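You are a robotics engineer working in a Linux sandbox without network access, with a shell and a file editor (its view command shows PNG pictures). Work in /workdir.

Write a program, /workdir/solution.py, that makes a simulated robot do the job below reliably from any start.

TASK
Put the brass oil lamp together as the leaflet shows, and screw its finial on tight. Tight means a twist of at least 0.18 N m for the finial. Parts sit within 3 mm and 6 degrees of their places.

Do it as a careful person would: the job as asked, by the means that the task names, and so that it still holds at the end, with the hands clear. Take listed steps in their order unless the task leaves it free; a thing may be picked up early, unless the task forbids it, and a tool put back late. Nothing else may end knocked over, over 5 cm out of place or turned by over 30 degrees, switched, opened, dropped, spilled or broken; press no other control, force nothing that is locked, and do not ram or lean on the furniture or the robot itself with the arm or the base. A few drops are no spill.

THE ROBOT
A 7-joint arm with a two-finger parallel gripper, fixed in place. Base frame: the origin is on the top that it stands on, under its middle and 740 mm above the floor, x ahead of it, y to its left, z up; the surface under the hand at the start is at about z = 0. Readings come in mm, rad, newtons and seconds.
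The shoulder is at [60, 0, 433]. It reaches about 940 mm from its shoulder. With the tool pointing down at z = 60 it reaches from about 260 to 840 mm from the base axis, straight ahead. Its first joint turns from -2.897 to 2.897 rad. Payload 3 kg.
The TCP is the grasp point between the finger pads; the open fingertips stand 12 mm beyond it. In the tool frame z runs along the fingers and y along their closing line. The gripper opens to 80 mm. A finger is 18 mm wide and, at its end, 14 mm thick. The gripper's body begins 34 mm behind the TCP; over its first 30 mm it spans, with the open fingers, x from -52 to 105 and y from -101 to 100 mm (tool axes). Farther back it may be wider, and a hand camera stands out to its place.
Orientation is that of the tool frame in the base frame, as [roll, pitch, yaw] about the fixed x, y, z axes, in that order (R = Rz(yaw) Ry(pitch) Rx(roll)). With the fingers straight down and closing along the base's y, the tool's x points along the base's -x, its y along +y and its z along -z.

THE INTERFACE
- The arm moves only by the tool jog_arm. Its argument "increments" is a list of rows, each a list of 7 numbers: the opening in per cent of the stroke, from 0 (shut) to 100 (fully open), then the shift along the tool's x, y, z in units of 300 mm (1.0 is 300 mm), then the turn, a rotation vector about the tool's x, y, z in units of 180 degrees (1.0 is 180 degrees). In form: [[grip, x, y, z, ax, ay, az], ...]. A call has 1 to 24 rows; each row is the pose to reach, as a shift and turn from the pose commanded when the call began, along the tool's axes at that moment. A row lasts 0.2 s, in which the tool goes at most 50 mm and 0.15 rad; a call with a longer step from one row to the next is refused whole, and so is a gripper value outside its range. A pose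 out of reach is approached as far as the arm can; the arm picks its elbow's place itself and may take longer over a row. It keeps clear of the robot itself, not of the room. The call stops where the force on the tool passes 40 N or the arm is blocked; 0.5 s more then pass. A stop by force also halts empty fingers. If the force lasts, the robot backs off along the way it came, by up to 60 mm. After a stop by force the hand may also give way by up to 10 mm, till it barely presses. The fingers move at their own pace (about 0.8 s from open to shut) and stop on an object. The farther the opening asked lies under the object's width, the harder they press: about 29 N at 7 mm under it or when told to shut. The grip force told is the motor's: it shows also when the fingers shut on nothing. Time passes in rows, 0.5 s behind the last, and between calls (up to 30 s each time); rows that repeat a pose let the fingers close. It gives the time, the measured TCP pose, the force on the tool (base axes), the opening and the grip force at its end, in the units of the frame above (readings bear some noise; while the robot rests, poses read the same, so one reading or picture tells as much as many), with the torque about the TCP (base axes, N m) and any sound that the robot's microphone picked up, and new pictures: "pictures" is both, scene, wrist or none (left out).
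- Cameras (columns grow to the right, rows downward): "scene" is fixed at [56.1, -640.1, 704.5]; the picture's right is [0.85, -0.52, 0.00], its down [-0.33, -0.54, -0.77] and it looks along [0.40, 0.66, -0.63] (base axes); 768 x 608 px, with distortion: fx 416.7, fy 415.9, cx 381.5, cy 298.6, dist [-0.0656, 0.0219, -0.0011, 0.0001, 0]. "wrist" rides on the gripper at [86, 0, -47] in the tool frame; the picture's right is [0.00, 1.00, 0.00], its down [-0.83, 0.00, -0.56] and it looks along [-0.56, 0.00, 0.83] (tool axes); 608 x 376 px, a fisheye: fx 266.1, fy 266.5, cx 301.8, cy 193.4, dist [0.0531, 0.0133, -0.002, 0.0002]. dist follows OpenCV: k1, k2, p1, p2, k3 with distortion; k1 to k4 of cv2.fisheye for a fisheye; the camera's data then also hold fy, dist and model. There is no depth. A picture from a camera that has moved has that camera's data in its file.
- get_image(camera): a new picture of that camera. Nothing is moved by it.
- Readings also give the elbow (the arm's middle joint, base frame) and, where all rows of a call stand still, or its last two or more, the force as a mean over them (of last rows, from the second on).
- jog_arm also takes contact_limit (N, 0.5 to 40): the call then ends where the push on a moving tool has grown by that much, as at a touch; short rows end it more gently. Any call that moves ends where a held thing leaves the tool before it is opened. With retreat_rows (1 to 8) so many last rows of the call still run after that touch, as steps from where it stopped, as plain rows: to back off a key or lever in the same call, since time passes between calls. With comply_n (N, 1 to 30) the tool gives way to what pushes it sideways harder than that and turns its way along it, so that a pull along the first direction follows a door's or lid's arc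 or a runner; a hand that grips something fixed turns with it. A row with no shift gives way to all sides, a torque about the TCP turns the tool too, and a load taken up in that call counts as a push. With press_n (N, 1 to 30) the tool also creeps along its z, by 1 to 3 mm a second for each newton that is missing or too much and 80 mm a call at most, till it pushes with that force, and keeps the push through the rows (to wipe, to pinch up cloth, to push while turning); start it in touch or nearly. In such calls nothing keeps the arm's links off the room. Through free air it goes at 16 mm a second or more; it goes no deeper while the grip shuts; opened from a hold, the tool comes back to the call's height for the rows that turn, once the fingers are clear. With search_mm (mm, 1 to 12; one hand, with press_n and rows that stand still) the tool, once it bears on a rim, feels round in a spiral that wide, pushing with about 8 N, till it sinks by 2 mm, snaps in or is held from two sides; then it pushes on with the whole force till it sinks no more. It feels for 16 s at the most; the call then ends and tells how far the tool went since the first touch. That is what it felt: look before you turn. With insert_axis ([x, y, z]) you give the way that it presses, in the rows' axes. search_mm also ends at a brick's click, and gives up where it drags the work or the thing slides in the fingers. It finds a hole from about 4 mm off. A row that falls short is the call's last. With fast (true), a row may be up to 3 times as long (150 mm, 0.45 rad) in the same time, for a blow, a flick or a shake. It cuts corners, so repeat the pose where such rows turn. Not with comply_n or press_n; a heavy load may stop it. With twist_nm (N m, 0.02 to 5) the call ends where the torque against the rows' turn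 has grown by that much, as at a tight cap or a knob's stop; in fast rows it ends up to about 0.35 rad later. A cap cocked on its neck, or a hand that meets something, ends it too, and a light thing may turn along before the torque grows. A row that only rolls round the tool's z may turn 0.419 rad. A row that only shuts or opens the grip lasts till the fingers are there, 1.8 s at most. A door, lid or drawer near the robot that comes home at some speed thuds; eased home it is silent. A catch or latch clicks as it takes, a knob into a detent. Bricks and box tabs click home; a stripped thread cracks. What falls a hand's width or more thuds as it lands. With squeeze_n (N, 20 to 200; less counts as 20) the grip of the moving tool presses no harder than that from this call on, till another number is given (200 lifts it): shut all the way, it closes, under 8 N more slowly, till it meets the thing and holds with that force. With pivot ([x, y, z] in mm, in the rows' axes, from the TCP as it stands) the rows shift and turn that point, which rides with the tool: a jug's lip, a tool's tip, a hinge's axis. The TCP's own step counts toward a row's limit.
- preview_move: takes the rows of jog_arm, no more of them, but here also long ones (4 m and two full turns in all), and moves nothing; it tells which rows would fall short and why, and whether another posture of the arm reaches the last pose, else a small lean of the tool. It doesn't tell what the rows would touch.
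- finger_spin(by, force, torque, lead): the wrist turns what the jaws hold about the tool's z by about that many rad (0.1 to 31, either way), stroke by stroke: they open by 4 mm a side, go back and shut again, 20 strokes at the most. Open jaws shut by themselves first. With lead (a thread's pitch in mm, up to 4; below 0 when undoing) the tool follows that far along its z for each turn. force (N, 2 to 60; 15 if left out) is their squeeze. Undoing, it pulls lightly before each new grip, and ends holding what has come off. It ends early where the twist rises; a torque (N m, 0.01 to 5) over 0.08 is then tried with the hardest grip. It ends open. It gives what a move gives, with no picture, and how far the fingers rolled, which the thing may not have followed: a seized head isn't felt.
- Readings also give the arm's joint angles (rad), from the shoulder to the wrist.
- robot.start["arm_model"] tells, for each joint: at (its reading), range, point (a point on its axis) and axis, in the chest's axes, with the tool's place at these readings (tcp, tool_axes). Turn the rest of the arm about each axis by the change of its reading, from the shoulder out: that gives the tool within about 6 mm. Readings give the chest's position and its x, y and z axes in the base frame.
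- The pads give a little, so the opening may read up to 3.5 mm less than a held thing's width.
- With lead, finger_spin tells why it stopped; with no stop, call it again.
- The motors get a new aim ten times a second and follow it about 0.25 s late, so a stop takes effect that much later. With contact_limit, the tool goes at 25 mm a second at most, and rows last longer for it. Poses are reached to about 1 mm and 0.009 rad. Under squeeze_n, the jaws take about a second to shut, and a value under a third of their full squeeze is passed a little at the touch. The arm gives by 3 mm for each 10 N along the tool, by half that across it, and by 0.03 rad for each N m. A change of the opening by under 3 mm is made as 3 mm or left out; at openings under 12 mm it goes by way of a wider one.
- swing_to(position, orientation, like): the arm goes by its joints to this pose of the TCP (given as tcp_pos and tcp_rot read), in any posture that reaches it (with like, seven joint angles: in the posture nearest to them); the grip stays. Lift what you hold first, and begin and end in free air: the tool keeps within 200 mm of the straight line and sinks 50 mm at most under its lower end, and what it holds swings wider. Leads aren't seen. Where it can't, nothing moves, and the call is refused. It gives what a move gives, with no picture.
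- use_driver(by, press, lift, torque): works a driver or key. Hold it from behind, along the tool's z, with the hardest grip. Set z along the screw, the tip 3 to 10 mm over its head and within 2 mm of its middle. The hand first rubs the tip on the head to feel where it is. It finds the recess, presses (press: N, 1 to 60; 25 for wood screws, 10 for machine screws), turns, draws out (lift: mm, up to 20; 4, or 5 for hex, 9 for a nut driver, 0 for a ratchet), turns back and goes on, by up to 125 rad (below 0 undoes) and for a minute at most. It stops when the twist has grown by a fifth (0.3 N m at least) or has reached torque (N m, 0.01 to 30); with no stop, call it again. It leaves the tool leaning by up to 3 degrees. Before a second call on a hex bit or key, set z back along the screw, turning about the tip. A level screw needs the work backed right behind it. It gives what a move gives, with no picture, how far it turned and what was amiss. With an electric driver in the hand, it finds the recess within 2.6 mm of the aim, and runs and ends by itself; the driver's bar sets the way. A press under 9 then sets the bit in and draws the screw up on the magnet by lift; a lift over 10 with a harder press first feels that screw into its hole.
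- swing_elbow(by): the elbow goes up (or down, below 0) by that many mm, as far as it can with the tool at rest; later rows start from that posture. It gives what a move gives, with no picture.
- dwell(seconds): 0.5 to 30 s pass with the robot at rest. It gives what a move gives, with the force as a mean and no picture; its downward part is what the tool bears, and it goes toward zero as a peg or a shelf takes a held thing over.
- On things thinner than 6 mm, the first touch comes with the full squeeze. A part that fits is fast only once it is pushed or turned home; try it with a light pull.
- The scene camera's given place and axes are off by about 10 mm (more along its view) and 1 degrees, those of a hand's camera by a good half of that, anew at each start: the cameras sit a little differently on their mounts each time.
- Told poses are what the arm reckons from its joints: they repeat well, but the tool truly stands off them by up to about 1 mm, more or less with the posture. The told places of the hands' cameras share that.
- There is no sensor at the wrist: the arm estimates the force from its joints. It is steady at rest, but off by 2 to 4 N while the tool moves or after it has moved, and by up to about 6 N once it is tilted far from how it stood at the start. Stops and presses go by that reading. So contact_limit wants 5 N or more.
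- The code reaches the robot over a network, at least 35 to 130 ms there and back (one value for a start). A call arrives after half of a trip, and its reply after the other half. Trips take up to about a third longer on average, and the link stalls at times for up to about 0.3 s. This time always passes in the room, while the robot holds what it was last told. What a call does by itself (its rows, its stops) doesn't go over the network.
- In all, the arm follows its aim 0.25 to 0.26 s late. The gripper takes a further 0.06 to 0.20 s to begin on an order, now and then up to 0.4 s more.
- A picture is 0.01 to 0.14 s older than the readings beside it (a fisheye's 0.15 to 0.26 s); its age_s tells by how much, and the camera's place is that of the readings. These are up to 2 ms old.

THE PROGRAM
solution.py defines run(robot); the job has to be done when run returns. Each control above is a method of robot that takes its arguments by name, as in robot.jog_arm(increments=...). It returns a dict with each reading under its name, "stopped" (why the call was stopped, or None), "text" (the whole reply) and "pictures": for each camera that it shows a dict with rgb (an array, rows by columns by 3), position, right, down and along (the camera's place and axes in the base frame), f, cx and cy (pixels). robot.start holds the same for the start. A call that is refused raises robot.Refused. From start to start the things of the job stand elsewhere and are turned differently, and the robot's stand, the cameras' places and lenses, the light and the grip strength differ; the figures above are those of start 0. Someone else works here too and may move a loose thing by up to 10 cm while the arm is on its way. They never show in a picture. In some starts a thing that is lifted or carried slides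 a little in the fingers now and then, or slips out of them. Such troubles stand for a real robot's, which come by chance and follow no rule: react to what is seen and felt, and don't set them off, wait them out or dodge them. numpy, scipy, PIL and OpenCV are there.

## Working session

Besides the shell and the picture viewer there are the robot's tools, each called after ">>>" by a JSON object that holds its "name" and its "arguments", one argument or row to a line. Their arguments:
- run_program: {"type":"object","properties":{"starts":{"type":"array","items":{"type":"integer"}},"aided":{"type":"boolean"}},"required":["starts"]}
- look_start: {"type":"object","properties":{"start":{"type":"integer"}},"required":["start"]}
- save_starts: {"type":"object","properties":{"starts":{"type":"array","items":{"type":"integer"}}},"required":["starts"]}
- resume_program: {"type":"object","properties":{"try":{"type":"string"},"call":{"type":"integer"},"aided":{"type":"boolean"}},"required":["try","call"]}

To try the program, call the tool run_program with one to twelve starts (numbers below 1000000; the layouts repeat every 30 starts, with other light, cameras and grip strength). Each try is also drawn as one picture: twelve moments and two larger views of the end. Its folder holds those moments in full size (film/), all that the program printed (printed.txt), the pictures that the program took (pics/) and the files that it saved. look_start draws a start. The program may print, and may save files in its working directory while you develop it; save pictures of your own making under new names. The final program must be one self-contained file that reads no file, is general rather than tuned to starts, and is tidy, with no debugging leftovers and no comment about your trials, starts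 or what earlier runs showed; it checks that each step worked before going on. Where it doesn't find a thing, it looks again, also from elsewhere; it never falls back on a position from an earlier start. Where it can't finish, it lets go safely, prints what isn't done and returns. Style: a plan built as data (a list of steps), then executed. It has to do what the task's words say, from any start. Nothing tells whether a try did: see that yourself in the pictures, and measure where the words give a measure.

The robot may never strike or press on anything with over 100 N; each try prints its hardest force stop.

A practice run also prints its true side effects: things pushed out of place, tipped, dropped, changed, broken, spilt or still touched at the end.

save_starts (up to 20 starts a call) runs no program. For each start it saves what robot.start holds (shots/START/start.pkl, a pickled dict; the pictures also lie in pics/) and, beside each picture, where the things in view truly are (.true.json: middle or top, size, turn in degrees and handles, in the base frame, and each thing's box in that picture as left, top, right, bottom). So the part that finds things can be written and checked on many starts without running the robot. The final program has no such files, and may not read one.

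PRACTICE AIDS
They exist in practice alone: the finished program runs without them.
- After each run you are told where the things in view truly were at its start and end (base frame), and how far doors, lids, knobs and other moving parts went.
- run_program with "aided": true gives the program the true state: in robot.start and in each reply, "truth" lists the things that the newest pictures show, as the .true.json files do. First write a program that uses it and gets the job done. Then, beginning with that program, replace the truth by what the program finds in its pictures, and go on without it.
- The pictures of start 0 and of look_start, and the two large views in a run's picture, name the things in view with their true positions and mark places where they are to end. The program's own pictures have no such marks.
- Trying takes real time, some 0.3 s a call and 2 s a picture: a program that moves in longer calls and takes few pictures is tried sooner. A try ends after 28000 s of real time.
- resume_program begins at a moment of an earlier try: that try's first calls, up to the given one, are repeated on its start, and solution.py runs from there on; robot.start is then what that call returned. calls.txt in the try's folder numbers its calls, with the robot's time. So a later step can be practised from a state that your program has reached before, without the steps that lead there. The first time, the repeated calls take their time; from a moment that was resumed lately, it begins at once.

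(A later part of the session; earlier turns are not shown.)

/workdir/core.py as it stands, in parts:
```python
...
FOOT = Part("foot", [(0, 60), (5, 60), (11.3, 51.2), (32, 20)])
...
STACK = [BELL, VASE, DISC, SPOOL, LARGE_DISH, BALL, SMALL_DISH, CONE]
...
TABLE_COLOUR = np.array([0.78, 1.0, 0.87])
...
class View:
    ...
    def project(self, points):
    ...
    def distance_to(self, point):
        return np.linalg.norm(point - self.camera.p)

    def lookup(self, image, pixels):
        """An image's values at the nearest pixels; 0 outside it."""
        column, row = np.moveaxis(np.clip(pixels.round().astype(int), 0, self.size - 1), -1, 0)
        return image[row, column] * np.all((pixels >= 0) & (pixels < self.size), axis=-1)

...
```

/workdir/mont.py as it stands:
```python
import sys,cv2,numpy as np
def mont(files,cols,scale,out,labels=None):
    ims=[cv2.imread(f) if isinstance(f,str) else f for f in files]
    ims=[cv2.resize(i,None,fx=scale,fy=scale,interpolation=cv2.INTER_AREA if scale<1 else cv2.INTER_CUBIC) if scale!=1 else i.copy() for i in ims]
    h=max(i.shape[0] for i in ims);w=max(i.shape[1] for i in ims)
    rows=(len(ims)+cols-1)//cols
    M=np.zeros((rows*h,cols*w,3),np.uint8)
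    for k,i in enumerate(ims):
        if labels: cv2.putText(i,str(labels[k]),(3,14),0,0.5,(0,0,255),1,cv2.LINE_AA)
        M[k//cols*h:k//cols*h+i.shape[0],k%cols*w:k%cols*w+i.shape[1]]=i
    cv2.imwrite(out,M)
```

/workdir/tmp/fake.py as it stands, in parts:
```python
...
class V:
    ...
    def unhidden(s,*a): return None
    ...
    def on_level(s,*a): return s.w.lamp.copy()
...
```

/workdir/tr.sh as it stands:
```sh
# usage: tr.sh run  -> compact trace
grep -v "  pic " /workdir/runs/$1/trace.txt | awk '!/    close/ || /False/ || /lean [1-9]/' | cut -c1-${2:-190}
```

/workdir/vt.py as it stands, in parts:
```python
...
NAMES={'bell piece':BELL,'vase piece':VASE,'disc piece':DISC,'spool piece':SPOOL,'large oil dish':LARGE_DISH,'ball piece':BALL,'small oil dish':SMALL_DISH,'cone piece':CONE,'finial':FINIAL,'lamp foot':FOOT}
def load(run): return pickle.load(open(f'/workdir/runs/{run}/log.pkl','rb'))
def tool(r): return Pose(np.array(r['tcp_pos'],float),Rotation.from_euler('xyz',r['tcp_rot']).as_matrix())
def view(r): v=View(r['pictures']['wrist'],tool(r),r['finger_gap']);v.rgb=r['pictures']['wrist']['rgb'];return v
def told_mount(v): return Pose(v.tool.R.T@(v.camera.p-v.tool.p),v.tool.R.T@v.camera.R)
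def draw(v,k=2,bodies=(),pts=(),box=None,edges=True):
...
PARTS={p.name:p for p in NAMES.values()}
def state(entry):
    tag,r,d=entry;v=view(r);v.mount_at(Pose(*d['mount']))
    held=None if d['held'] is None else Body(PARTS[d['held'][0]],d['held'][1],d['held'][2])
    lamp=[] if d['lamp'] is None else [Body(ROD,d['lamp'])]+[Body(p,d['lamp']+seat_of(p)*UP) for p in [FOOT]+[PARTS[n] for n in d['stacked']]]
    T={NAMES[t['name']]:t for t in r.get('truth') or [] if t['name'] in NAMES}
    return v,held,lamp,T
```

>>> {"name": "run_program", "arguments": {
  "starts": [353,361,364,367,371,376,380,385],
  "aided": true
}}

```text
start 353: the program ran to its end; ended at 1145 s after 621 calls; force stops 0; side effects: oil small dish was dropped, not set down; oil finial was dropped, not set down; oil ball was dropped, not set down; picture: runs/046_start353/film.png
truly, at the start (base frame, mm): lamp foot middle [453.0, 41.0, 103.0], turned 153.0 degrees; bell piece middle [258.0, -19.0, 9.0], turned -111.0 degrees; vase piece middle [635.0, 340.0, 15.0], turned 139.0 degrees; disc piece middle [388.0, -310.0, 6.0], turned 168.0 degrees; spool piece middle [456.0, 213.0, 12.0], turned 5.0 degrees; large oil dish middle [379.0, -103.0, 13.0], turned -132.0 degrees; ball piece middle [447.0, 374.0, 10.0], turned 80.0 degrees; small oil dish middle [595.0, 165.0, 11.0], turned 166.0 degrees; cone piece middle [327.0, -184.0, 6.0], turned -104.0 degrees; finial middle [760.0, 190.0, 14.0], turned -106.0 degrees
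truly, at the end (base frame, mm): lamp foot middle [453.0, 41.0, 103.0], turned 153.0 degrees; bell piece middle [453.0, 40.0, 41.0], turned -71.0 degrees; vase piece middle [452.0, 41.0, 65.0], turned 88.0 degrees; disc piece middle [453.0, 40.0, 86.0], turned -121.0 degrees; large oil dish middle [452.0, 41.0, 129.0], turned -153.0 degrees; ball piece middle [453.0, 40.0, 152.0], turned -87.0 degrees; small oil dish middle [452.0, 40.0, 173.0], turned 26.0 degrees; cone piece middle [453.0, 41.0, 190.0], turned -153.0 degrees; finial middle [453.0, 41.0, 223.0], turned -69.0 degrees; leaflet middle [650.0, -96.0, 133.0], turned -133.0 degrees
staged bell leaflet [670.  95.  36.]
   recovered in 70 s
staged vase foot [524.  33.  32.]
   recovered in 89 s
staged disc neighbour [552. 203.  27.]
   recovered in 47 s
staged spool foot [520.  40.  32.]
   recovered in 88 s
staged large dish neighbour [437. 315.  27.]
   recovered in 54 s
staged ball high [602.  25. 198.]
   recovered in 95 s
staged small dish high [470. 153. 195.]
put the small dish on the rod: the fingers met something on their way to the small dish
put the small dish on the rod: the fingers met something on their way to the small dish
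   recovered in 86 s
staged cone neighbour [733. 190.  33.]
   recovered in 85 s
staged finial high [610.  69. 155.]
   recovered in 82 s
The lamp is put together and its finial is tight.

start 361: the program ran to its end; ended at 536 s after 309 calls; force stops 0; side effects: none; picture: runs/046_start361/film.png
truly, at the start (base frame, mm): lamp foot middle [406.0, 127.0, 103.0], turned 25.0 degrees; bell piece middle [570.0, 56.0, 9.0], turned 18.0 degrees; vase piece middle [530.0, 247.0, 15.0], turned 139.0 degrees; disc piece middle [681.0, 38.0, 6.0], turned 0.0 degrees; spool piece middle [471.0, 294.0, 12.0], turned 114.0 degrees; large oil dish middle [691.0, 271.0, 13.0], turned -6.0 degrees; ball piece middle [279.0, 108.0, 10.0], turned 99.0 degrees; small oil dish middle [348.0, 281.0, 11.0], turned 170.0 degrees; cone piece middle [710.0, 100.0, 6.0], turned 33.0 degrees; finial middle [204.0, 109.0, 14.0], turned -128.0 degrees; leaflet middle [424.0, 460.0, 133.0], turned -5.0 degrees
truly, at the end (base frame, mm): lamp foot middle [406.0, 127.0, 103.0], turned 25.0 degrees; bell piece middle [406.0, 127.0, 41.0], turned 99.0 degrees; vase piece middle [406.0, 127.0, 65.0], turned -171.0 degrees; disc piece middle [406.0, 126.0, 86.0], turned -35.0 degrees; spool piece middle [518.0, 343.0, 12.0], turned 67.0 degrees; large oil dish middle [691.0, 271.0, 13.0], turned -6.0 degrees; ball piece middle [279.0, 108.0, 10.0], turned 99.0 degrees; small oil dish middle [348.0, 281.0, 11.0], turned 170.0 degrees; cone piece middle [710.0, 100.0, 6.0], turned 33.0 degrees; finial middle [204.0, 109.0, 14.0], turned -128.0 degrees
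staged bell foot [411.  60.  32.]
   recovered in 64 s
staged vase leaflet [401. 346.  35.]
   recovered in 78 s
staging failed the disc slipped out of the fingers
   recovered in 50 s
staged spool leaflet [513. 345.  36.]
put the spool on the rod: the fingers did not close on the spool as they should
put the spool on the rod: the fingers did not close on the spool as they should
put the spool on the rod: the fingers did not close on the spool as they should
put the spool on the rod: the fingers did not close on the spool as they should
put the spool on the rod: the fingers did not close on the spool as they should
put the spool on the rod: the fingers did not close on the spool as they should
put the spool on the rod: the fingers did not close on the spool as they should
put the spool on the rod: the fingers did not close on the spool as they should
Stopped: a step did not work in 8 attempts. Not done: put the spool on the rod; put the large dish on the rod; put the ball on the rod; put the small dish on the rod; put the cone on the rod; start the finial on its thread; screw the finial tight

start 364: the program ran to its end; ended at 1030 s after 590 calls; force stops 0; side effects: none; picture: runs/046_start364/film.png
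truly, at the start (base frame, mm): lamp foot middle [413.0, -227.0, 103.0], turned -98.0 degrees; bell piece middle [174.0, -225.0, 9.0], turned 175.0 degrees; vase piece middle [660.0, -119.0, 15.0], turned -131.0 degrees; disc piece middle [242.0, -399.0, 6.0], turned -29.0 degrees; spool piece middle [546.0, -114.0, 12.0], turned 132.0 degrees; large oil dish middle [40.0, -265.0, 13.0], turned 13.0 degrees; ball piece middle [355.0, -100.0, 10.0], turned 93.0 degrees; small oil dish middle [256.0, -167.0, 11.0], turned 104.0 degrees; cone piece middle [206.0, -281.0, 6.0], turned -3.0 degrees; finial middle [613.0, -357.0, 14.0], turned 130.0 degrees
truly, at the end (base frame, mm): lamp foot middle [413.0, -227.0, 103.0], turned -98.0 degrees; bell piece middle [413.0, -227.0, 41.0], turned -133.0 degrees; vase piece middle [413.0, -227.0, 65.0], turned 109.0 degrees; disc piece middle [413.0, -227.0, 86.0], turned 1.0 degrees; large oil dish middle [413.0, -228.0, 129.0], turned 111.0 degrees; ball piece middle [413.0, -227.0, 152.0], turned 6.0 degrees; small oil dish middle [413.0, -228.0, 173.0], turned 118.0 degrees; cone piece middle [413.0, -228.0, 190.0], turned 12.0 degrees; finial middle [413.0, -227.0, 223.0], turned -41.0 degrees
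staged bell foot [ 372. -292.   32.]
   recovered in 73 s
staged vase leaflet [ 342. -435.   36.]
   recovered in 67 s
staged disc neighbour [ 555. -145.   30.]
   recovered in 47 s
staged spool leaflet [ 259. -443.   36.]
   recovered in 67 s
staged large dish leaflet [ 236. -402.   36.]
   recovered in 66 s
staged ball neighbour [ 215. -309.   18.]
   recovered in 45 s
staged small dish neighbour [ 220. -323.   18.]
   recovered in 46 s
staged cone leaflet [ 304. -438.   36.]
   recovered in 71 s
staged finial high [ 487. -324.  166.]
start the finial on its thread: the finial slipped out of the fingers
   recovered in 134 s
The lamp is put together and its finial is tight.

start 367: the program ran to its end; ended at 1713 s after 1028 calls; force stops 0; side effects: none; picture: runs/046_start367/film.png
truly, at the start (base frame, mm): lamp foot middle [393.0, -45.0, 103.0], turned -160.0 degrees; bell piece middle [291.0, -122.0, 9.0], turned -144.0 degrees; vase piece middle [443.0, 254.0, 15.0], turned 71.0 degrees; disc piece middle [127.0, -249.0, 6.0], turned -140.0 degrees; spool piece middle [598.0, 41.0, 12.0], turned 44.0 degrees; large oil dish middle [265.0, -243.0, 13.0], turned -143.0 degrees; ball piece middle [675.0, 25.0, 10.0], turned -129.0 degrees; small oil dish middle [455.0, 103.0, 11.0], turned -95.0 degrees; cone piece middle [213.0, -387.0, 6.0], turned -50.0 degrees; finial middle [503.0, 209.0, 14.0], turned 65.0 degrees; leaflet middle [556.0, -219.0, 133.0], turned -136.0 degrees
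truly, at the end (base frame, mm): lamp foot middle [393.0, -45.0, 103.0], turned -160.0 degrees; bell piece middle [392.0, -45.0, 41.0], turned -134.0 degrees; vase piece middle [392.0, -45.0, 65.0], turned -69.0 degrees; disc piece middle [392.0, -45.0, 86.0], turned 30.0 degrees; large oil dish middle [393.0, -45.0, 129.0], turned 23.0 degrees; ball piece middle [393.0, -45.0, 152.0], turned 28.0 degrees; small oil dish middle [393.0, -45.0, 173.0], turned 163.0 degrees; cone piece middle [393.0, -45.0, 190.0], turned -5.0 degrees; finial middle [393.0, -45.0, 223.0], turned 162.0 degrees; leaflet middle [557.0, -220.0, 133.0], turned -136.0 degrees
staged bell neighbour [465. 282.  35.]
   recovered in 55 s
staged vase leaflet [571. -49.  36.]
   recovered in 79 s
staged disc neighbour [492. 144.  28.]
   recovered in 55 s
staged spool high [558. -38. 168.]
put the spool on the rod: the spool slipped out of the fingers
   recovered in 215 s
staged large dish leaflet [527. -42.  36.]
put the large dish on the rod: the large dish slipped out of the fingers
put the large dish on the rod: the fingers met something on their way to the large dish
put the large dish on the rod: the fingers met something on their way to the large dish
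   recovered in 125 s
staged ball high [506.  32. 141.]
put the ball on the rod: the ball slipped out of the fingers
put the ball on the rod: the ball slipped out of the fingers
put the ball on the rod: the ball could not be picked up
put the ball on the rod: the ball is nowhere to be seen
   recovered in 466 s
staged small dish foot [ 337. -116.   32.]
put the small dish on the rod: the fingers met something on their way to the small dish
   recovered in 87 s
staged cone leaflet [579. -47.  36.]
put the cone on the rod: the cone slipped out of the fingers
   recovered in 150 s
staging failed the finial slipped out of the fingers
   recovered in 73 s
The lamp is put together and its finial is tight.

start 371: the program ran to its end; ended at 1235 s after 719 calls; force stops 0; side effects: none; picture: runs/046_start371/film.png
truly, at the start (base frame, mm): lamp foot middle [447.0, 14.0, 103.0], turned -161.0 degrees; bell piece middle [264.0, 109.0, 9.0], turned -175.0 degrees; vase piece middle [606.0, 300.0, 15.0], turned -2.0 degrees; disc piece middle [316.0, 185.0, 6.0], turned 166.0 degrees; spool piece middle [355.0, 129.0, 12.0], turned 161.0 degrees; large oil dish middle [210.0, -200.0, 13.0], turned 168.0 degrees; ball piece middle [590.0, 178.0, 10.0], turned 146.0 degrees; small oil dish middle [340.0, -88.0, 11.0], turned -47.0 degrees; cone piece middle [419.0, -117.0, 6.0], turned -134.0 degrees; finial middle [553.0, 96.0, 14.0], turned -72.0 degrees
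truly, at the end (base frame, mm): lamp foot middle [447.0, 14.0, 103.0], turned -161.0 degrees; bell piece middle [447.0, 14.0, 41.0], turned 158.0 degrees; vase piece middle [447.0, 14.0, 65.0], turned -113.0 degrees; disc piece middle [446.0, 14.0, 86.0], turned 117.0 degrees; spool piece middle [447.0, 14.0, 104.0], turned -155.0 degrees; large oil dish middle [353.0, -36.0, 17.0], turned 137.0 degrees; ball piece middle [593.0, 178.0, 10.0], turned 146.0 degrees; small oil dish middle [340.0, -86.0, 13.0], turned -47.0 degrees; cone piece middle [419.0, -117.0, 6.0], turned -134.0 degrees; finial middle [553.0, 96.0, 14.0], turned -72.0 degrees; leaflet middle [578.0, -216.0, 133.0], turned -129.0 degrees
staged bell leaflet [ 447. -193.   36.]
   recovered in 85 s
staged vase leaflet [ 458. -181.   37.]
   recovered in 82 s
staged disc neighbour [557. 184.  26.]
   recovered in 45 s
staged spool foot [445. -52.  32.]
put the spool on the rod: the spool slipped out of the fingers
   recovered in 271 s
staged large dish foot [364. -50.  32.]
put the large dish on the rod: the large dish is nowhere to be seen
put the large dish on the rod: the large dish is nowhere to be seen
put the large dish on the rod: the large dish is nowhere to be seen
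put the large dish on the rod: the large dish is nowhere to be seen
put the large dish on the rod: the large dish is nowhere to be seen
put the large dish on the rod: the large dish is nowhere to be seen
put the large dish on the rod: the large dish is nowhere to be seen
put the large dish on the rod: the large dish is nowhere to be seen
Stopped: a step did not work in 8 attempts. Not done: put the large dish on the rod; put the ball on the rod; put the small dish on the rod; put the cone on the rod; start the finial on its thread; screw the finial tight

start 376: the program ran to its end; ended at 879 s after 536 calls; force stops 0; side effects: none; picture: runs/046_start376/film.png
truly, at the start (base frame, mm): lamp foot middle [302.0, 389.0, 103.0], turned -68.0 degrees; bell piece middle [263.0, 133.0, 9.0], turned -123.0 degrees; vase piece middle [695.0, 367.0, 15.0], turned -39.0 degrees; disc piece middle [333.0, 11.0, 6.0], turned -90.0 degrees; spool piece middle [325.0, 102.0, 12.0], turned -177.0 degrees; large oil dish middle [438.0, 250.0, 13.0], turned 114.0 degrees; ball piece middle [544.0, 406.0, 10.0], turned -172.0 degrees; small oil dish middle [602.0, 263.0, 11.0], turned 46.0 degrees; cone piece middle [239.0, 275.0, 6.0], turned 81.0 degrees; finial middle [477.0, 387.0, 14.0], turned -12.0 degrees; leaflet middle [601.0, 18.0, 133.0], turned -137.0 degrees
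truly, at the end (base frame, mm): lamp foot middle [302.0, 389.0, 103.0], turned -68.0 degrees; bell piece middle [302.0, 389.0, 41.0], turned -135.0 degrees; vase piece middle [302.0, 389.0, 65.0], turned -100.0 degrees; disc piece middle [302.0, 389.0, 86.0], turned -71.0 degrees; spool piece middle [302.0, 389.0, 104.0], turned -99.0 degrees; large oil dish middle [591.0, 203.0, 16.0], turned 125.0 degrees; ball piece middle [544.0, 406.0, 10.0], turned -172.0 degrees; small oil dish middle [602.0, 264.0, 11.0], turned 46.0 degrees; cone piece middle [239.0, 275.0, 6.0], turned 81.0 degrees; finial middle [477.0, 387.0, 14.0], turned -12.0 degrees
staged bell foot [251. 441.  32.]
   recovered in 48 s
staged vase leaflet [596. 167.  35.]
   recovered in 71 s
staged disc neighbour [494. 295.  32.]
   recovered in 43 s
staged spool leaflet [590. 153.  36.]
   recovered in 87 s
staged large dish leaflet [593. 210.  36.]
put the large dish on the rod: the large dish is nowhere to be seen
put the large dish on the rod: the large dish is nowhere to be seen
put the large dish on the rod: the large dish is nowhere to be seen
put the large dish on the rod: the large dish is nowhere to be seen
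put the large dish on the rod: the large dish is nowhere to be seen
put the large dish on the rod: the large dish is nowhere to be seen
put the large dish on the rod: the large dish is nowhere to be seen
put the large dish on the rod: the large dish is nowhere to be seen
Stopped: a step did not work in 8 attempts. Not done: put the large dish on the rod; put the ball on the rod; put the small dish on the rod; put the cone on the rod; start the finial on its thread; screw the finial tight

start 380: the program ran to its end; ended at 1062 s after 619 calls; force stops 0; side effects: oil cup was dropped, not set down; oil finial was dropped, not set down; oil small dish was dropped, not set down; oil disc was dropped, not set down; oil stem was dropped, not set down; picture: runs/046_start380/film.png
truly, at the start (base frame, mm): lamp foot middle [497.0, 265.0, 103.0], turned 86.0 degrees; bell piece middle [338.0, 32.0, 9.0], turned -116.0 degrees; vase piece middle [660.0, 232.0, 15.0], turned 125.0 degrees; disc piece middle [470.0, -182.0, 6.0], turned 145.0 degrees; spool piece middle [363.0, 219.0, 12.0], turned -15.0 degrees; large oil dish middle [480.0, -21.0, 13.0], turned 167.0 degrees; ball piece middle [579.0, 386.0, 10.0], turned 64.0 degrees; small oil dish middle [701.0, 155.0, 11.0], turned 45.0 degrees; cone piece middle [391.0, -167.0, 6.0], turned -173.0 degrees; finial middle [577.0, 125.0, 14.0], turned 48.0 degrees
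truly, at the end (base frame, mm): lamp foot middle [497.0, 265.0, 103.0], turned 86.0 degrees; bell piece middle [497.0, 265.0, 41.0], turned 151.0 degrees; vase piece middle [496.0, 265.0, 65.0], turned 84.0 degrees; disc piece middle [497.0, 265.0, 86.0], turned -96.0 degrees; large oil dish middle [497.0, 265.0, 129.0], turned 176.0 degrees; ball piece middle [497.0, 265.0, 152.0], turned -41.0 degrees; small oil dish middle [497.0, 265.0, 173.0], turned -24.0 degrees; cone piece middle [497.0, 264.0, 190.0], turned -120.0 degrees; finial middle [497.0, 265.0, 223.0], turned -15.0 degrees; leaflet middle [723.0, -67.0, 133.0], turned -129.0 degrees
staged bell neighbour [338. 208.  30.]
put the bell on the rod: the fingers did not close on the bell as they should
put the bell on the rod: the bell does not slide down the rod
   recovered in 113 s
staged vase foot [555. 309.  31.]
   recovered in 60 s
staged disc high [541. 409. 144.]
   recovered in 48 s
staged spool high [573. 173. 200.]
   recovered in 84 s
staged large dish neighbour [529.  80.  33.]
   recovered in 45 s
staged ball foot [539. 206.  33.]
   recovered in 85 s
staged small dish high [485. 427. 166.]
put the small dish on the rod: the fingers met something on their way to the small dish
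put the small dish on the rod: the fingers met something on their way to the small dish
put the small dish on the rod: the fingers met something on their way to the small dish
   recovered in 100 s
staged cone high [603. 231. 143.]
   recovered in 39 s
staged finial high [611. 224. 172.]
   recovered in 71 s
The lamp is put together and its finial is tight.

start 385: the program ran to its end; ended at 1230 s after 713 calls; force stops 0; side effects: none; picture: runs/046_start385/film.png
truly, at the start (base frame, mm): lamp foot middle [473.0, 133.0, 103.0], turned 47.0 degrees; bell piece middle [204.0, -92.0, 9.0], turned -155.0 degrees; vase piece middle [432.0, 0.0, 15.0], turned -123.0 degrees; disc piece middle [210.0, -210.0, 6.0], turned 40.0 degrees; spool piece middle [272.0, 61.0, 12.0], turned 143.0 degrees; large oil dish middle [326.0, -133.0, 13.0], turned -42.0 degrees; ball piece middle [602.0, 85.0, 10.0], turned 46.0 degrees; small oil dish middle [621.0, 361.0, 11.0], turned 9.0 degrees; cone piece middle [345.0, 18.0, 6.0], turned 109.0 degrees; finial middle [713.0, 71.0, 14.0], turned -92.0 degrees
truly, at the end (base frame, mm): lamp foot middle [473.0, 133.0, 103.0], turned 47.0 degrees; bell piece middle [473.0, 132.0, 41.0], turned -78.0 degrees; vase piece middle [473.0, 133.0, 65.0], turned -96.0 degrees; disc piece middle [473.0, 132.0, 86.0], turned -172.0 degrees; large oil dish middle [472.0, 133.0, 129.0], turned 3.0 degrees; ball piece middle [472.0, 133.0, 152.0], turned -38.0 degrees; small oil dish middle [473.0, 133.0, 173.0], turned -6.0 degrees; cone piece middle [473.0, 132.0, 190.0], turned 135.0 degrees; finial middle [473.0, 133.0, 223.0], turned 140.0 degrees; leaflet middle [549.0, -243.0, 133.0], turned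 -138.0 degrees
staged bell neighbour [568.  79.  25.]
   recovered in 49 s
staged vase neighbour [572.  88.  26.]
   recovered in 49 s
staged disc foot [507.  68.  32.]
   recovered in 50 s
staged spool neighbour [584.  82.  26.]
   recovered in 233 s
staging failed the large dish slipped out of the fingers
   recovered in 49 s
staged ball neighbour [722.  44.  33.]
   recovered in 184 s
staged small dish high [612. 130. 147.]
   recovered in 40 s
staged cone leaflet [ 499. -139.   36.]
put the cone on the rod: the cone slipped out of the fingers
   recovered in 99 s
staged finial high [593. 214. 193.]
   recovered in 70 s
The lamp is put together and its finial is tight.
```

```bash
cd /workdir; grep -A60 "STAGED spool" runs/046_start361/trace.txt | sed 's/array//g' | cut -c1-170 | head -48; echo; sh tr.sh 046_start367 150 | awk '/STAGED ball/,/sits_at ball/' | sed 's/q \[[^]]*\]//; s/array//g' | grep -v "swing off\|chamfer.*None" | head -60
```

```text
 359.4 STAGED spool leaflet [513.5 344.7  35.9]
 368.9   pic 40 thread>fetch>find>search>look_down_on tcp [557.7 372.5 260.1] gap 40.2
 368.9 search ['spool', 'small dish', 'large dish', 'ball', 'cone', 'finial']
 371.5   ! detour 3
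 383.6   pic 41 thread>fetch>stand_up>take tcp [-140.9  347.4  137.4] gap 40.2
 383.6     close spool False
 386.3   pic 42 thread>fetch>stand_up>take tcp [-140.   347.2   56.4] gap 40.2
 390.9   pic 43 thread>fetch>stand_up>take tcp [-141.4  347.7   16.8] gap 0.0
 392.4   X take Failure the fingers did not close on the spool as they should
 394.5 sits_at spool False real 494 q [ 1.3  0.5  0.6  2.5  0.2  0.7 -2.5]
 395.5   ! detour 3
 404.9   pic 44 thread>fetch>stand_up>take tcp [-140.1  347.4   66.5] gap 40.0
 404.9     close spool False
 406.9   pic 45 thread>fetch>stand_up>take tcp [-140.6  347.    55.9] gap 40.0
 406.9     close spool False
 411.6   pic 46 thread>fetch>stand_up>take tcp [-140.5  347.9   17.4] gap 0.0
 411.6     close spool False
 413.1   X take Failure the fingers did not close on the spool as they should
 414.5 sits_at spool False real 513 q [1.3 0.8 0.5 2.2 0.2 1.  0.5]
 415.5   ! detour 3
 423.9   pic 47 thread>fetch>stand_up>take tcp [-140.5  347.   136.9] gap 40.0
 423.9     close spool False
 426.6   pic 48 thread>fetch>stand_up>take tcp [-140.5  347.6   56.8] gap 40.0
 431.3   pic 49 thread>fetch>stand_up>take tcp [-141.3  347.5   16.8] gap 0.0
 432.7   X take Failure the fingers did not close on the spool as they should
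 434.9 sits_at spool False real 532 q [ 1.3  0.5  0.6  2.5  0.2  0.7 -2.5]
 435.8   ! detour 3
 445.0   pic 50 thread>fetch>stand_up>take tcp [-140.7  347.3   66.7] gap 40.0
 445.0     close spool False
 446.9   pic 51 thread>fetch>stand_up>take tcp [-140.   347.1   56. ] gap 40.0
 446.9     close spool False
 451.7   pic 52 thread>fetch>stand_up>take tcp [-141.2  348.    16.8] gap 0.0
 451.7     close spool False
 453.3   X take Failure the fingers did not close on the spool as they should
 454.6 sits_at spool False real 550 q [1.3 0.8 0.5 2.2 0.2 1.  0.5]
 455.6   ! detour 3
 465.0   pic 53 thread>fetch>stand_up>take tcp [-140.6  347.6  137.1] gap 40.0
 465.0     close spool False
 467.8   pic 54 thread>fetch>stand_up>take tcp [-140.8  347.3   56.7] gap 40.0
 472.6   pic 55 thread>fetch>stand_up>take tcp [-140.8  347.4   16.9] gap 0.0
 474.2   X take Failure the fingers did not close on the spool as they should
 476.2 sits_at spool False real 569 q [ 1.3  0.5  0.6  2.5  0.2  0.7 -2.5]
 477.2   ! detour 3
 486.1   pic 56 thread>fetch>stand_up>take tcp [-140.1  346.9   66.6] gap 40.0
 486.1     close spool False
 488.0   pic 57 thread>fetch>stand_up>take tcp [-141.   347.5   55.9] gap 40.0
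 488.0     close spool False
 492.7   pic 58 thread>fetch>stand_up>take tcp [-140.8  347.7   17. ] gap 0.0

 784.0 STAGED ball high [505.5  31.8 141. ]
 786.4 search ['cone', 'finial', 'small dish', 'ball']
 797.6 take ball threading_grips False  tilt 0.72 gap 46.2 N 0.1
 815.5 take ball moving_grips True  tilt -0.52 gap 29.5 N 21.9
 832.1   ! jog_arm thread>fetch>stand_up>put_down>move tcp [370.1 257.8  17.1] gap 29.5 F [0.2, 0.3, 4.1] stopped in row 9: the force on the tool chan
 835.6 put_down [('finial', ([502.6, 210.1,  13.5]), ([0.4, 0.9, 0. ])), ('ball', ([363.1, 259.2,  13.6]), ([-0.8,  0.3,  0.5]))]
 848.1 take ball moving_grips False  tilt -0.12 gap 45.5 N 0.1
 865.3   ! jog_arm thread>fetch>stand_up>take>leave>move tcp [357.5 261.5  86.5] gap 0.0 F [-0.2, -2.3, -1.4] stopped in row 7: the held thing left th
 866.7   X check_hold Failure the ball slipped out of the fingers
 866.7   X take Failure the ball slipped out of the fingers
 877.5     height ball None [337.0, 280.0, 10.0]
 880.3     height ball None [337.0, 280.0, 10.0]
 880.3 sits_at ball False real 965 
```

```bash
cd /workdir && cat > tmp/lk.py <<'EOF'
import sys; sys.path.insert(0,'/workdir')
from vt import *
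# usage: lk.py out run:part:idx,idx ...
ims=[];lab=[]
for a in sys.argv[2:]:
    run,name,idx=a.split(':');L=load(run);part=PARTS[name]
    if idx[0]=='-':
        sel=[]
        for i,e in enumerate(L):
            if 'wrist' not in (e[1].get('pictures') or {}): continue
            t=[t for t in e[1]['truth'] if NAMES.get(t['name']) is part]
            if t and len(e[2]['stacked'])==STACK.index(part) and e[2]['held'] is None and t[0]['centre'][2]<40: sel.append(i)
        idx=sel[3:][:-int(idx)]
    else: idx=map(int,idx.split(','))
    for i in idx:
        v,held,lamp,T=state(L[i]);t=T.get(part);c=np.array(t['centre'],float);dist=v.distance_to(c);p=v.project(c);h=266*(part.radius*1.4+25)/dist
        p=np.clip(p,0,v.size)
        im=draw(v,k=3,box=(p[0]-h,p[1]-h,p[0]+h,p[1]+h))
        ims.append(cv2.resize(im,(380,380),interpolation=cv2.INTER_AREA));lab.append('%s %d t%d z%d d%d %s'%(run[-3:],i,t['tilt'],c[2],dist,L[i][0].split('>')[-1]))
mont(ims,4,1,sys.argv[1],lab)
EOF
OMP_NUM_THREADS=1 python3 tmp/lk.py tmp/lk.png 046_start361:spool:-4 "046_start371:large dish:-4" "046_start376:large dish:-4"
```

```text
(no output)
```

View /workdir/tmp/lk.png

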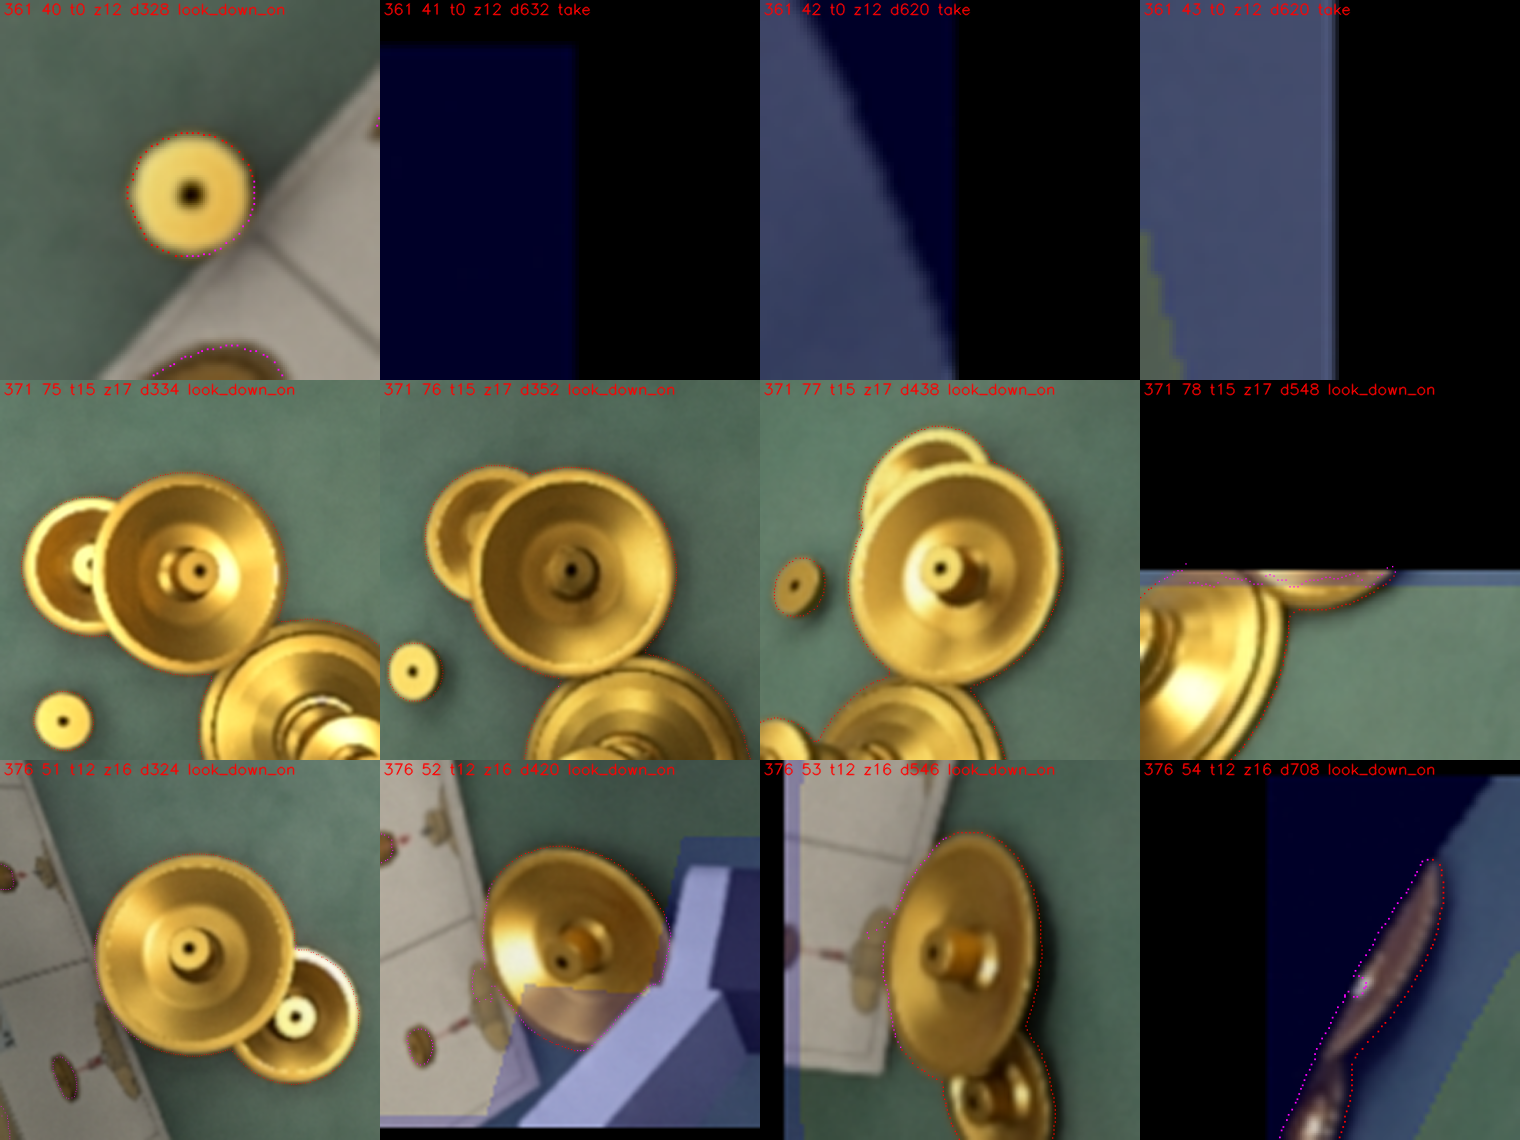

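```bash
cd /workdir && cat > tmp/ph.py <<'EOF'
import sys; sys.path.insert(0,'/workdir')
from vt import *
L=load('046_start361');ims=[];lab=[]
for i in range(0,44):
    v,held,lamp,T=state(L[i]);c=np.array([-141,347,12.]);p=v.project(c)
    if v.lookup(v.unhidden(),p[None])[0] and v.distance_to(c)<720:
        ims.append(draw(v,k=1,pts=[p+[0,-15]]));lab.append('%d %s d%d'%(i,L[i][0].split('>')[-1],v.distance_to(c)))
print(lab)
mont(ims[:3]+ims[-3:],3,1,'tmp/ph.png',lab[:3]+lab[-3:])
EOF
OMP_NUM_THREADS=1 python3 tmp/ph.py; cat tmp/wreplay.py
```

```text
['0 survey d470', '1 survey d568', '41 take d156', '42 take d105']
import sys; sys.path.insert(0,'/workdir')
from vt import *
np.set_printoptions(suppress=True,precision=1,linewidth=200)
def replay(run,t0,t1,loose=(),show=True):
    L=load(run);w=None;out=[]
    for i,e in enumerate(L):
        tag,r,d=e
        if r['time']>t1: break
        v,held,lamp,T=state(e)
        if w is None: w=World(r['pictures']['wrist'],tool(r));w.scale_doubt=0
        if d['lamp'] is None and i<3: continue
        w.mount=Pose(*L[min(8,len(L)-1)][2]['mount']);v.mount_at(w.mount)
        if d['lamp'] is not None: w.lamp=d['lamp'];w.remove(FOOT)
        w.stacked=[PARTS[n] for n in d['stacked']]
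        for p in w.stacked: w.remove(p)
        nxt=(STACK+[FINIAL])[min(len(w.stacked),8)]
        if held is not None: w.remove(held.part)
        elif r['finger_force']>10: w.remove(nxt);continue
        elif d['lamp'] is not None: w.expect_anyhow(nxt)
        w.take_in(v,held)
        if r['time']>=t0:
            names={id(t):p.name for p,t in w.named.items()}
            if show: print(i,'%.0f'%r['time'],tag.split('>')[-1],[(names.get(id(t),'?'+t.body.part.name),t.body.middle.round().tolist(),round(t.rest.lean,1)) for t in w.things if names.get(id(t)) in (None,nxt.name) or names.get(id(t)) in loose],'TRUE',T.get(nxt,{}).get('centre'),T.get(nxt,{}).get('tilt'))
            out.append((i,v,[t.body for t in w.things]))
    return w,out
if __name__=='__main__': replay('044_start'+sys.argv[1],float(sys.argv[2]),float(sys.argv[3]),sys.argv[4:])
```

View /workdir/tmp/ph.png

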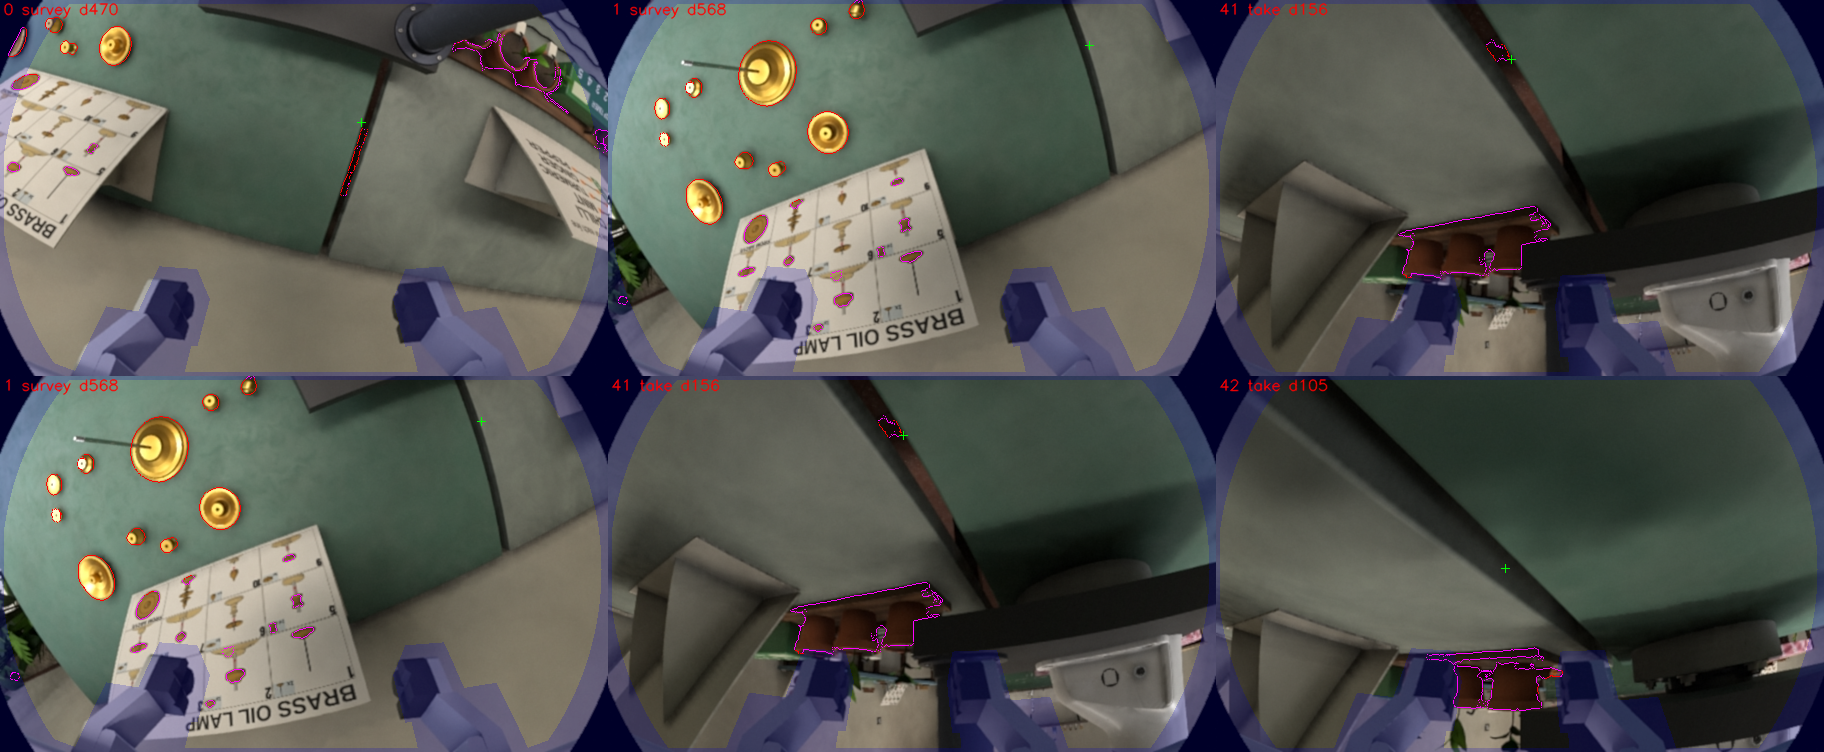

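```bash
cd /workdir && cat > tmp/col.py <<'EOF'
import sys; sys.path.insert(0,'/workdir')
from vt import *
import glob,os
from multiprocessing import Pool
def one(run):
    L=load(os.path.basename(run));out=[]
    for i,e in enumerate(L):
        if 'wrist' not in (e[1].get('pictures') or {}) or (i>8 and i%4): continue
        v,held,lamp,T=state(e);un=v.unhidden()
        rgb=cv2.GaussianBlur(v.rgb.astype(np.float32),(0,0),0.7)
        if v.green.mean()<0.03: continue
        table=np.median(rgb[v.green],axis=0);rgb=rgb*(TABLE_COLOUR*table[1]/table)
        for b in v.blobs:
            if b.on_table.mean()<0.4 or v.lookup(un,b.edge).mean()<0.85: continue
            pl=v.on_level(b.edge.mean(0),10)
            if v.distance_to(pl)>min(700,2.2*v.camera.p[2]): continue
            m=np.zeros(v.size[::-1],np.uint8);cv2.fillPoly(m,[b.edge.round().astype(np.int32)],1);m=(m>0)&v.brass
            if m.sum()<5: continue
            real=any(cv2.pointPolygonTest(b.edge.astype(np.float32),tuple(map(float,v.project(np.array(t['centre'],float)-[0,0,90*(p is FOOT)]))),True)>-8 for p,t in T.items())
            px=rgb[m];r,g,bb=px.T
            out.append((real,b.on_table.mean(),np.median(g/r),np.percentile(g/r,90),np.median(r)/table[1],np.percentile(r,90)/table[1],np.median((r-0.9*bb)/(r+g+bb+12)),m.sum(),int(run[-3:]),i,*pl[:2]))
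    return out
with Pool(2) as P: A=np.array(sum(P.map(one,sorted(glob.glob('runs/046*')+glob.glob('runs/041*'))),[]))
np.save('tmp/col.npy',A);np.set_printoptions(suppress=True,precision=2,linewidth=200)
R=A[A[:,0]>0];F=A[A[:,0]==0];print(len(R),len(F))
print('ontable g/r g/r90 bright bright90 purity')
for q in (0,0.2,1,5,50,100): print(q,np.percentile(R[:,1:7],q,axis=0))
print(F[np.argsort(-F[:,1])][:45,1:])
EOF
OMP_NUM_THREADS=1 timeout 400 python3 tmp/col.py
```

```text
1776 17
ontable g/r g/r90 bright bright90 purity
0 [0.45 0.69 0.78 0.5  0.56 0.06]
0.2 [0.48 0.71 0.78 0.55 0.7  0.1 ]
1 [0.57 0.73 0.8  0.65 1.05 0.18]
5 [0.84 0.75 0.83 0.82 1.32 0.25]
50 [1.   0.8  0.93 1.21 2.03 0.32]
100 [1.   1.02 1.1  2.7  3.03 0.41]
[[   1.      1.07    1.13    2.18    2.57    0.19  137.    242.      8.    207.57   39.11]
 [   0.96    0.63    0.79    0.16    0.2     0.23   71.    361.      0.   -142.6   389.49]
 [   0.85    0.66    0.79    0.18    0.2     0.23   50.    361.      0.   -142.76  346.78]
 [   0.81    0.61    0.76    0.13    0.15    0.22   63.    361.      0.   -142.23  436.83]
 [   0.56    0.6     0.68    0.16    0.22    0.23 1571.    361.     44.   -150.17  350.49]
 [   0.53    0.96    1.11    2.63    3.44    0.24  772.    122.      8.    201.84   44.82]
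 [   0.53    0.84    0.9     0.93    1.41    0.24   90.    259.     20.     58.27  570.7 ]
 [   0.51    0.88    0.92    1.17    1.53    0.31 1845.    122.      8.    181.82  163.73]
 [   0.5     0.63    0.65    0.39    0.4     0.27  158.    376.    132.    309.66  686.55]
 [   0.5     0.79    0.86    1.18    1.42    0.27  236.    242.      6.     99.92  293.63]
 [   0.49    0.98    1.15    0.32    0.58    0.22  116.    242.      8.    188.    165.84]
 [   0.48    0.6     0.67    0.16    0.24    0.23 1726.    361.     56.   -149.59  344.67]
 [   0.45    0.62    0.65    0.4     0.41    0.27   79.    376.     88.    322.21  697.26]
 [   0.44    0.6     0.73    0.35    0.37    0.25   50.    361.     60.   -137.44  381.8 ]
 [   0.44    0.5     0.65    0.09    0.18    0.25   50.    361.     52.   -145.03  256.64]
 [   0.42    0.48    0.55    0.12    0.15    0.29  426.    376.     88.      7.41  384.32]
 [   0.41    0.5     0.56    0.13    0.16    0.3   286.    376.    132.     18.25  395.64]]
```

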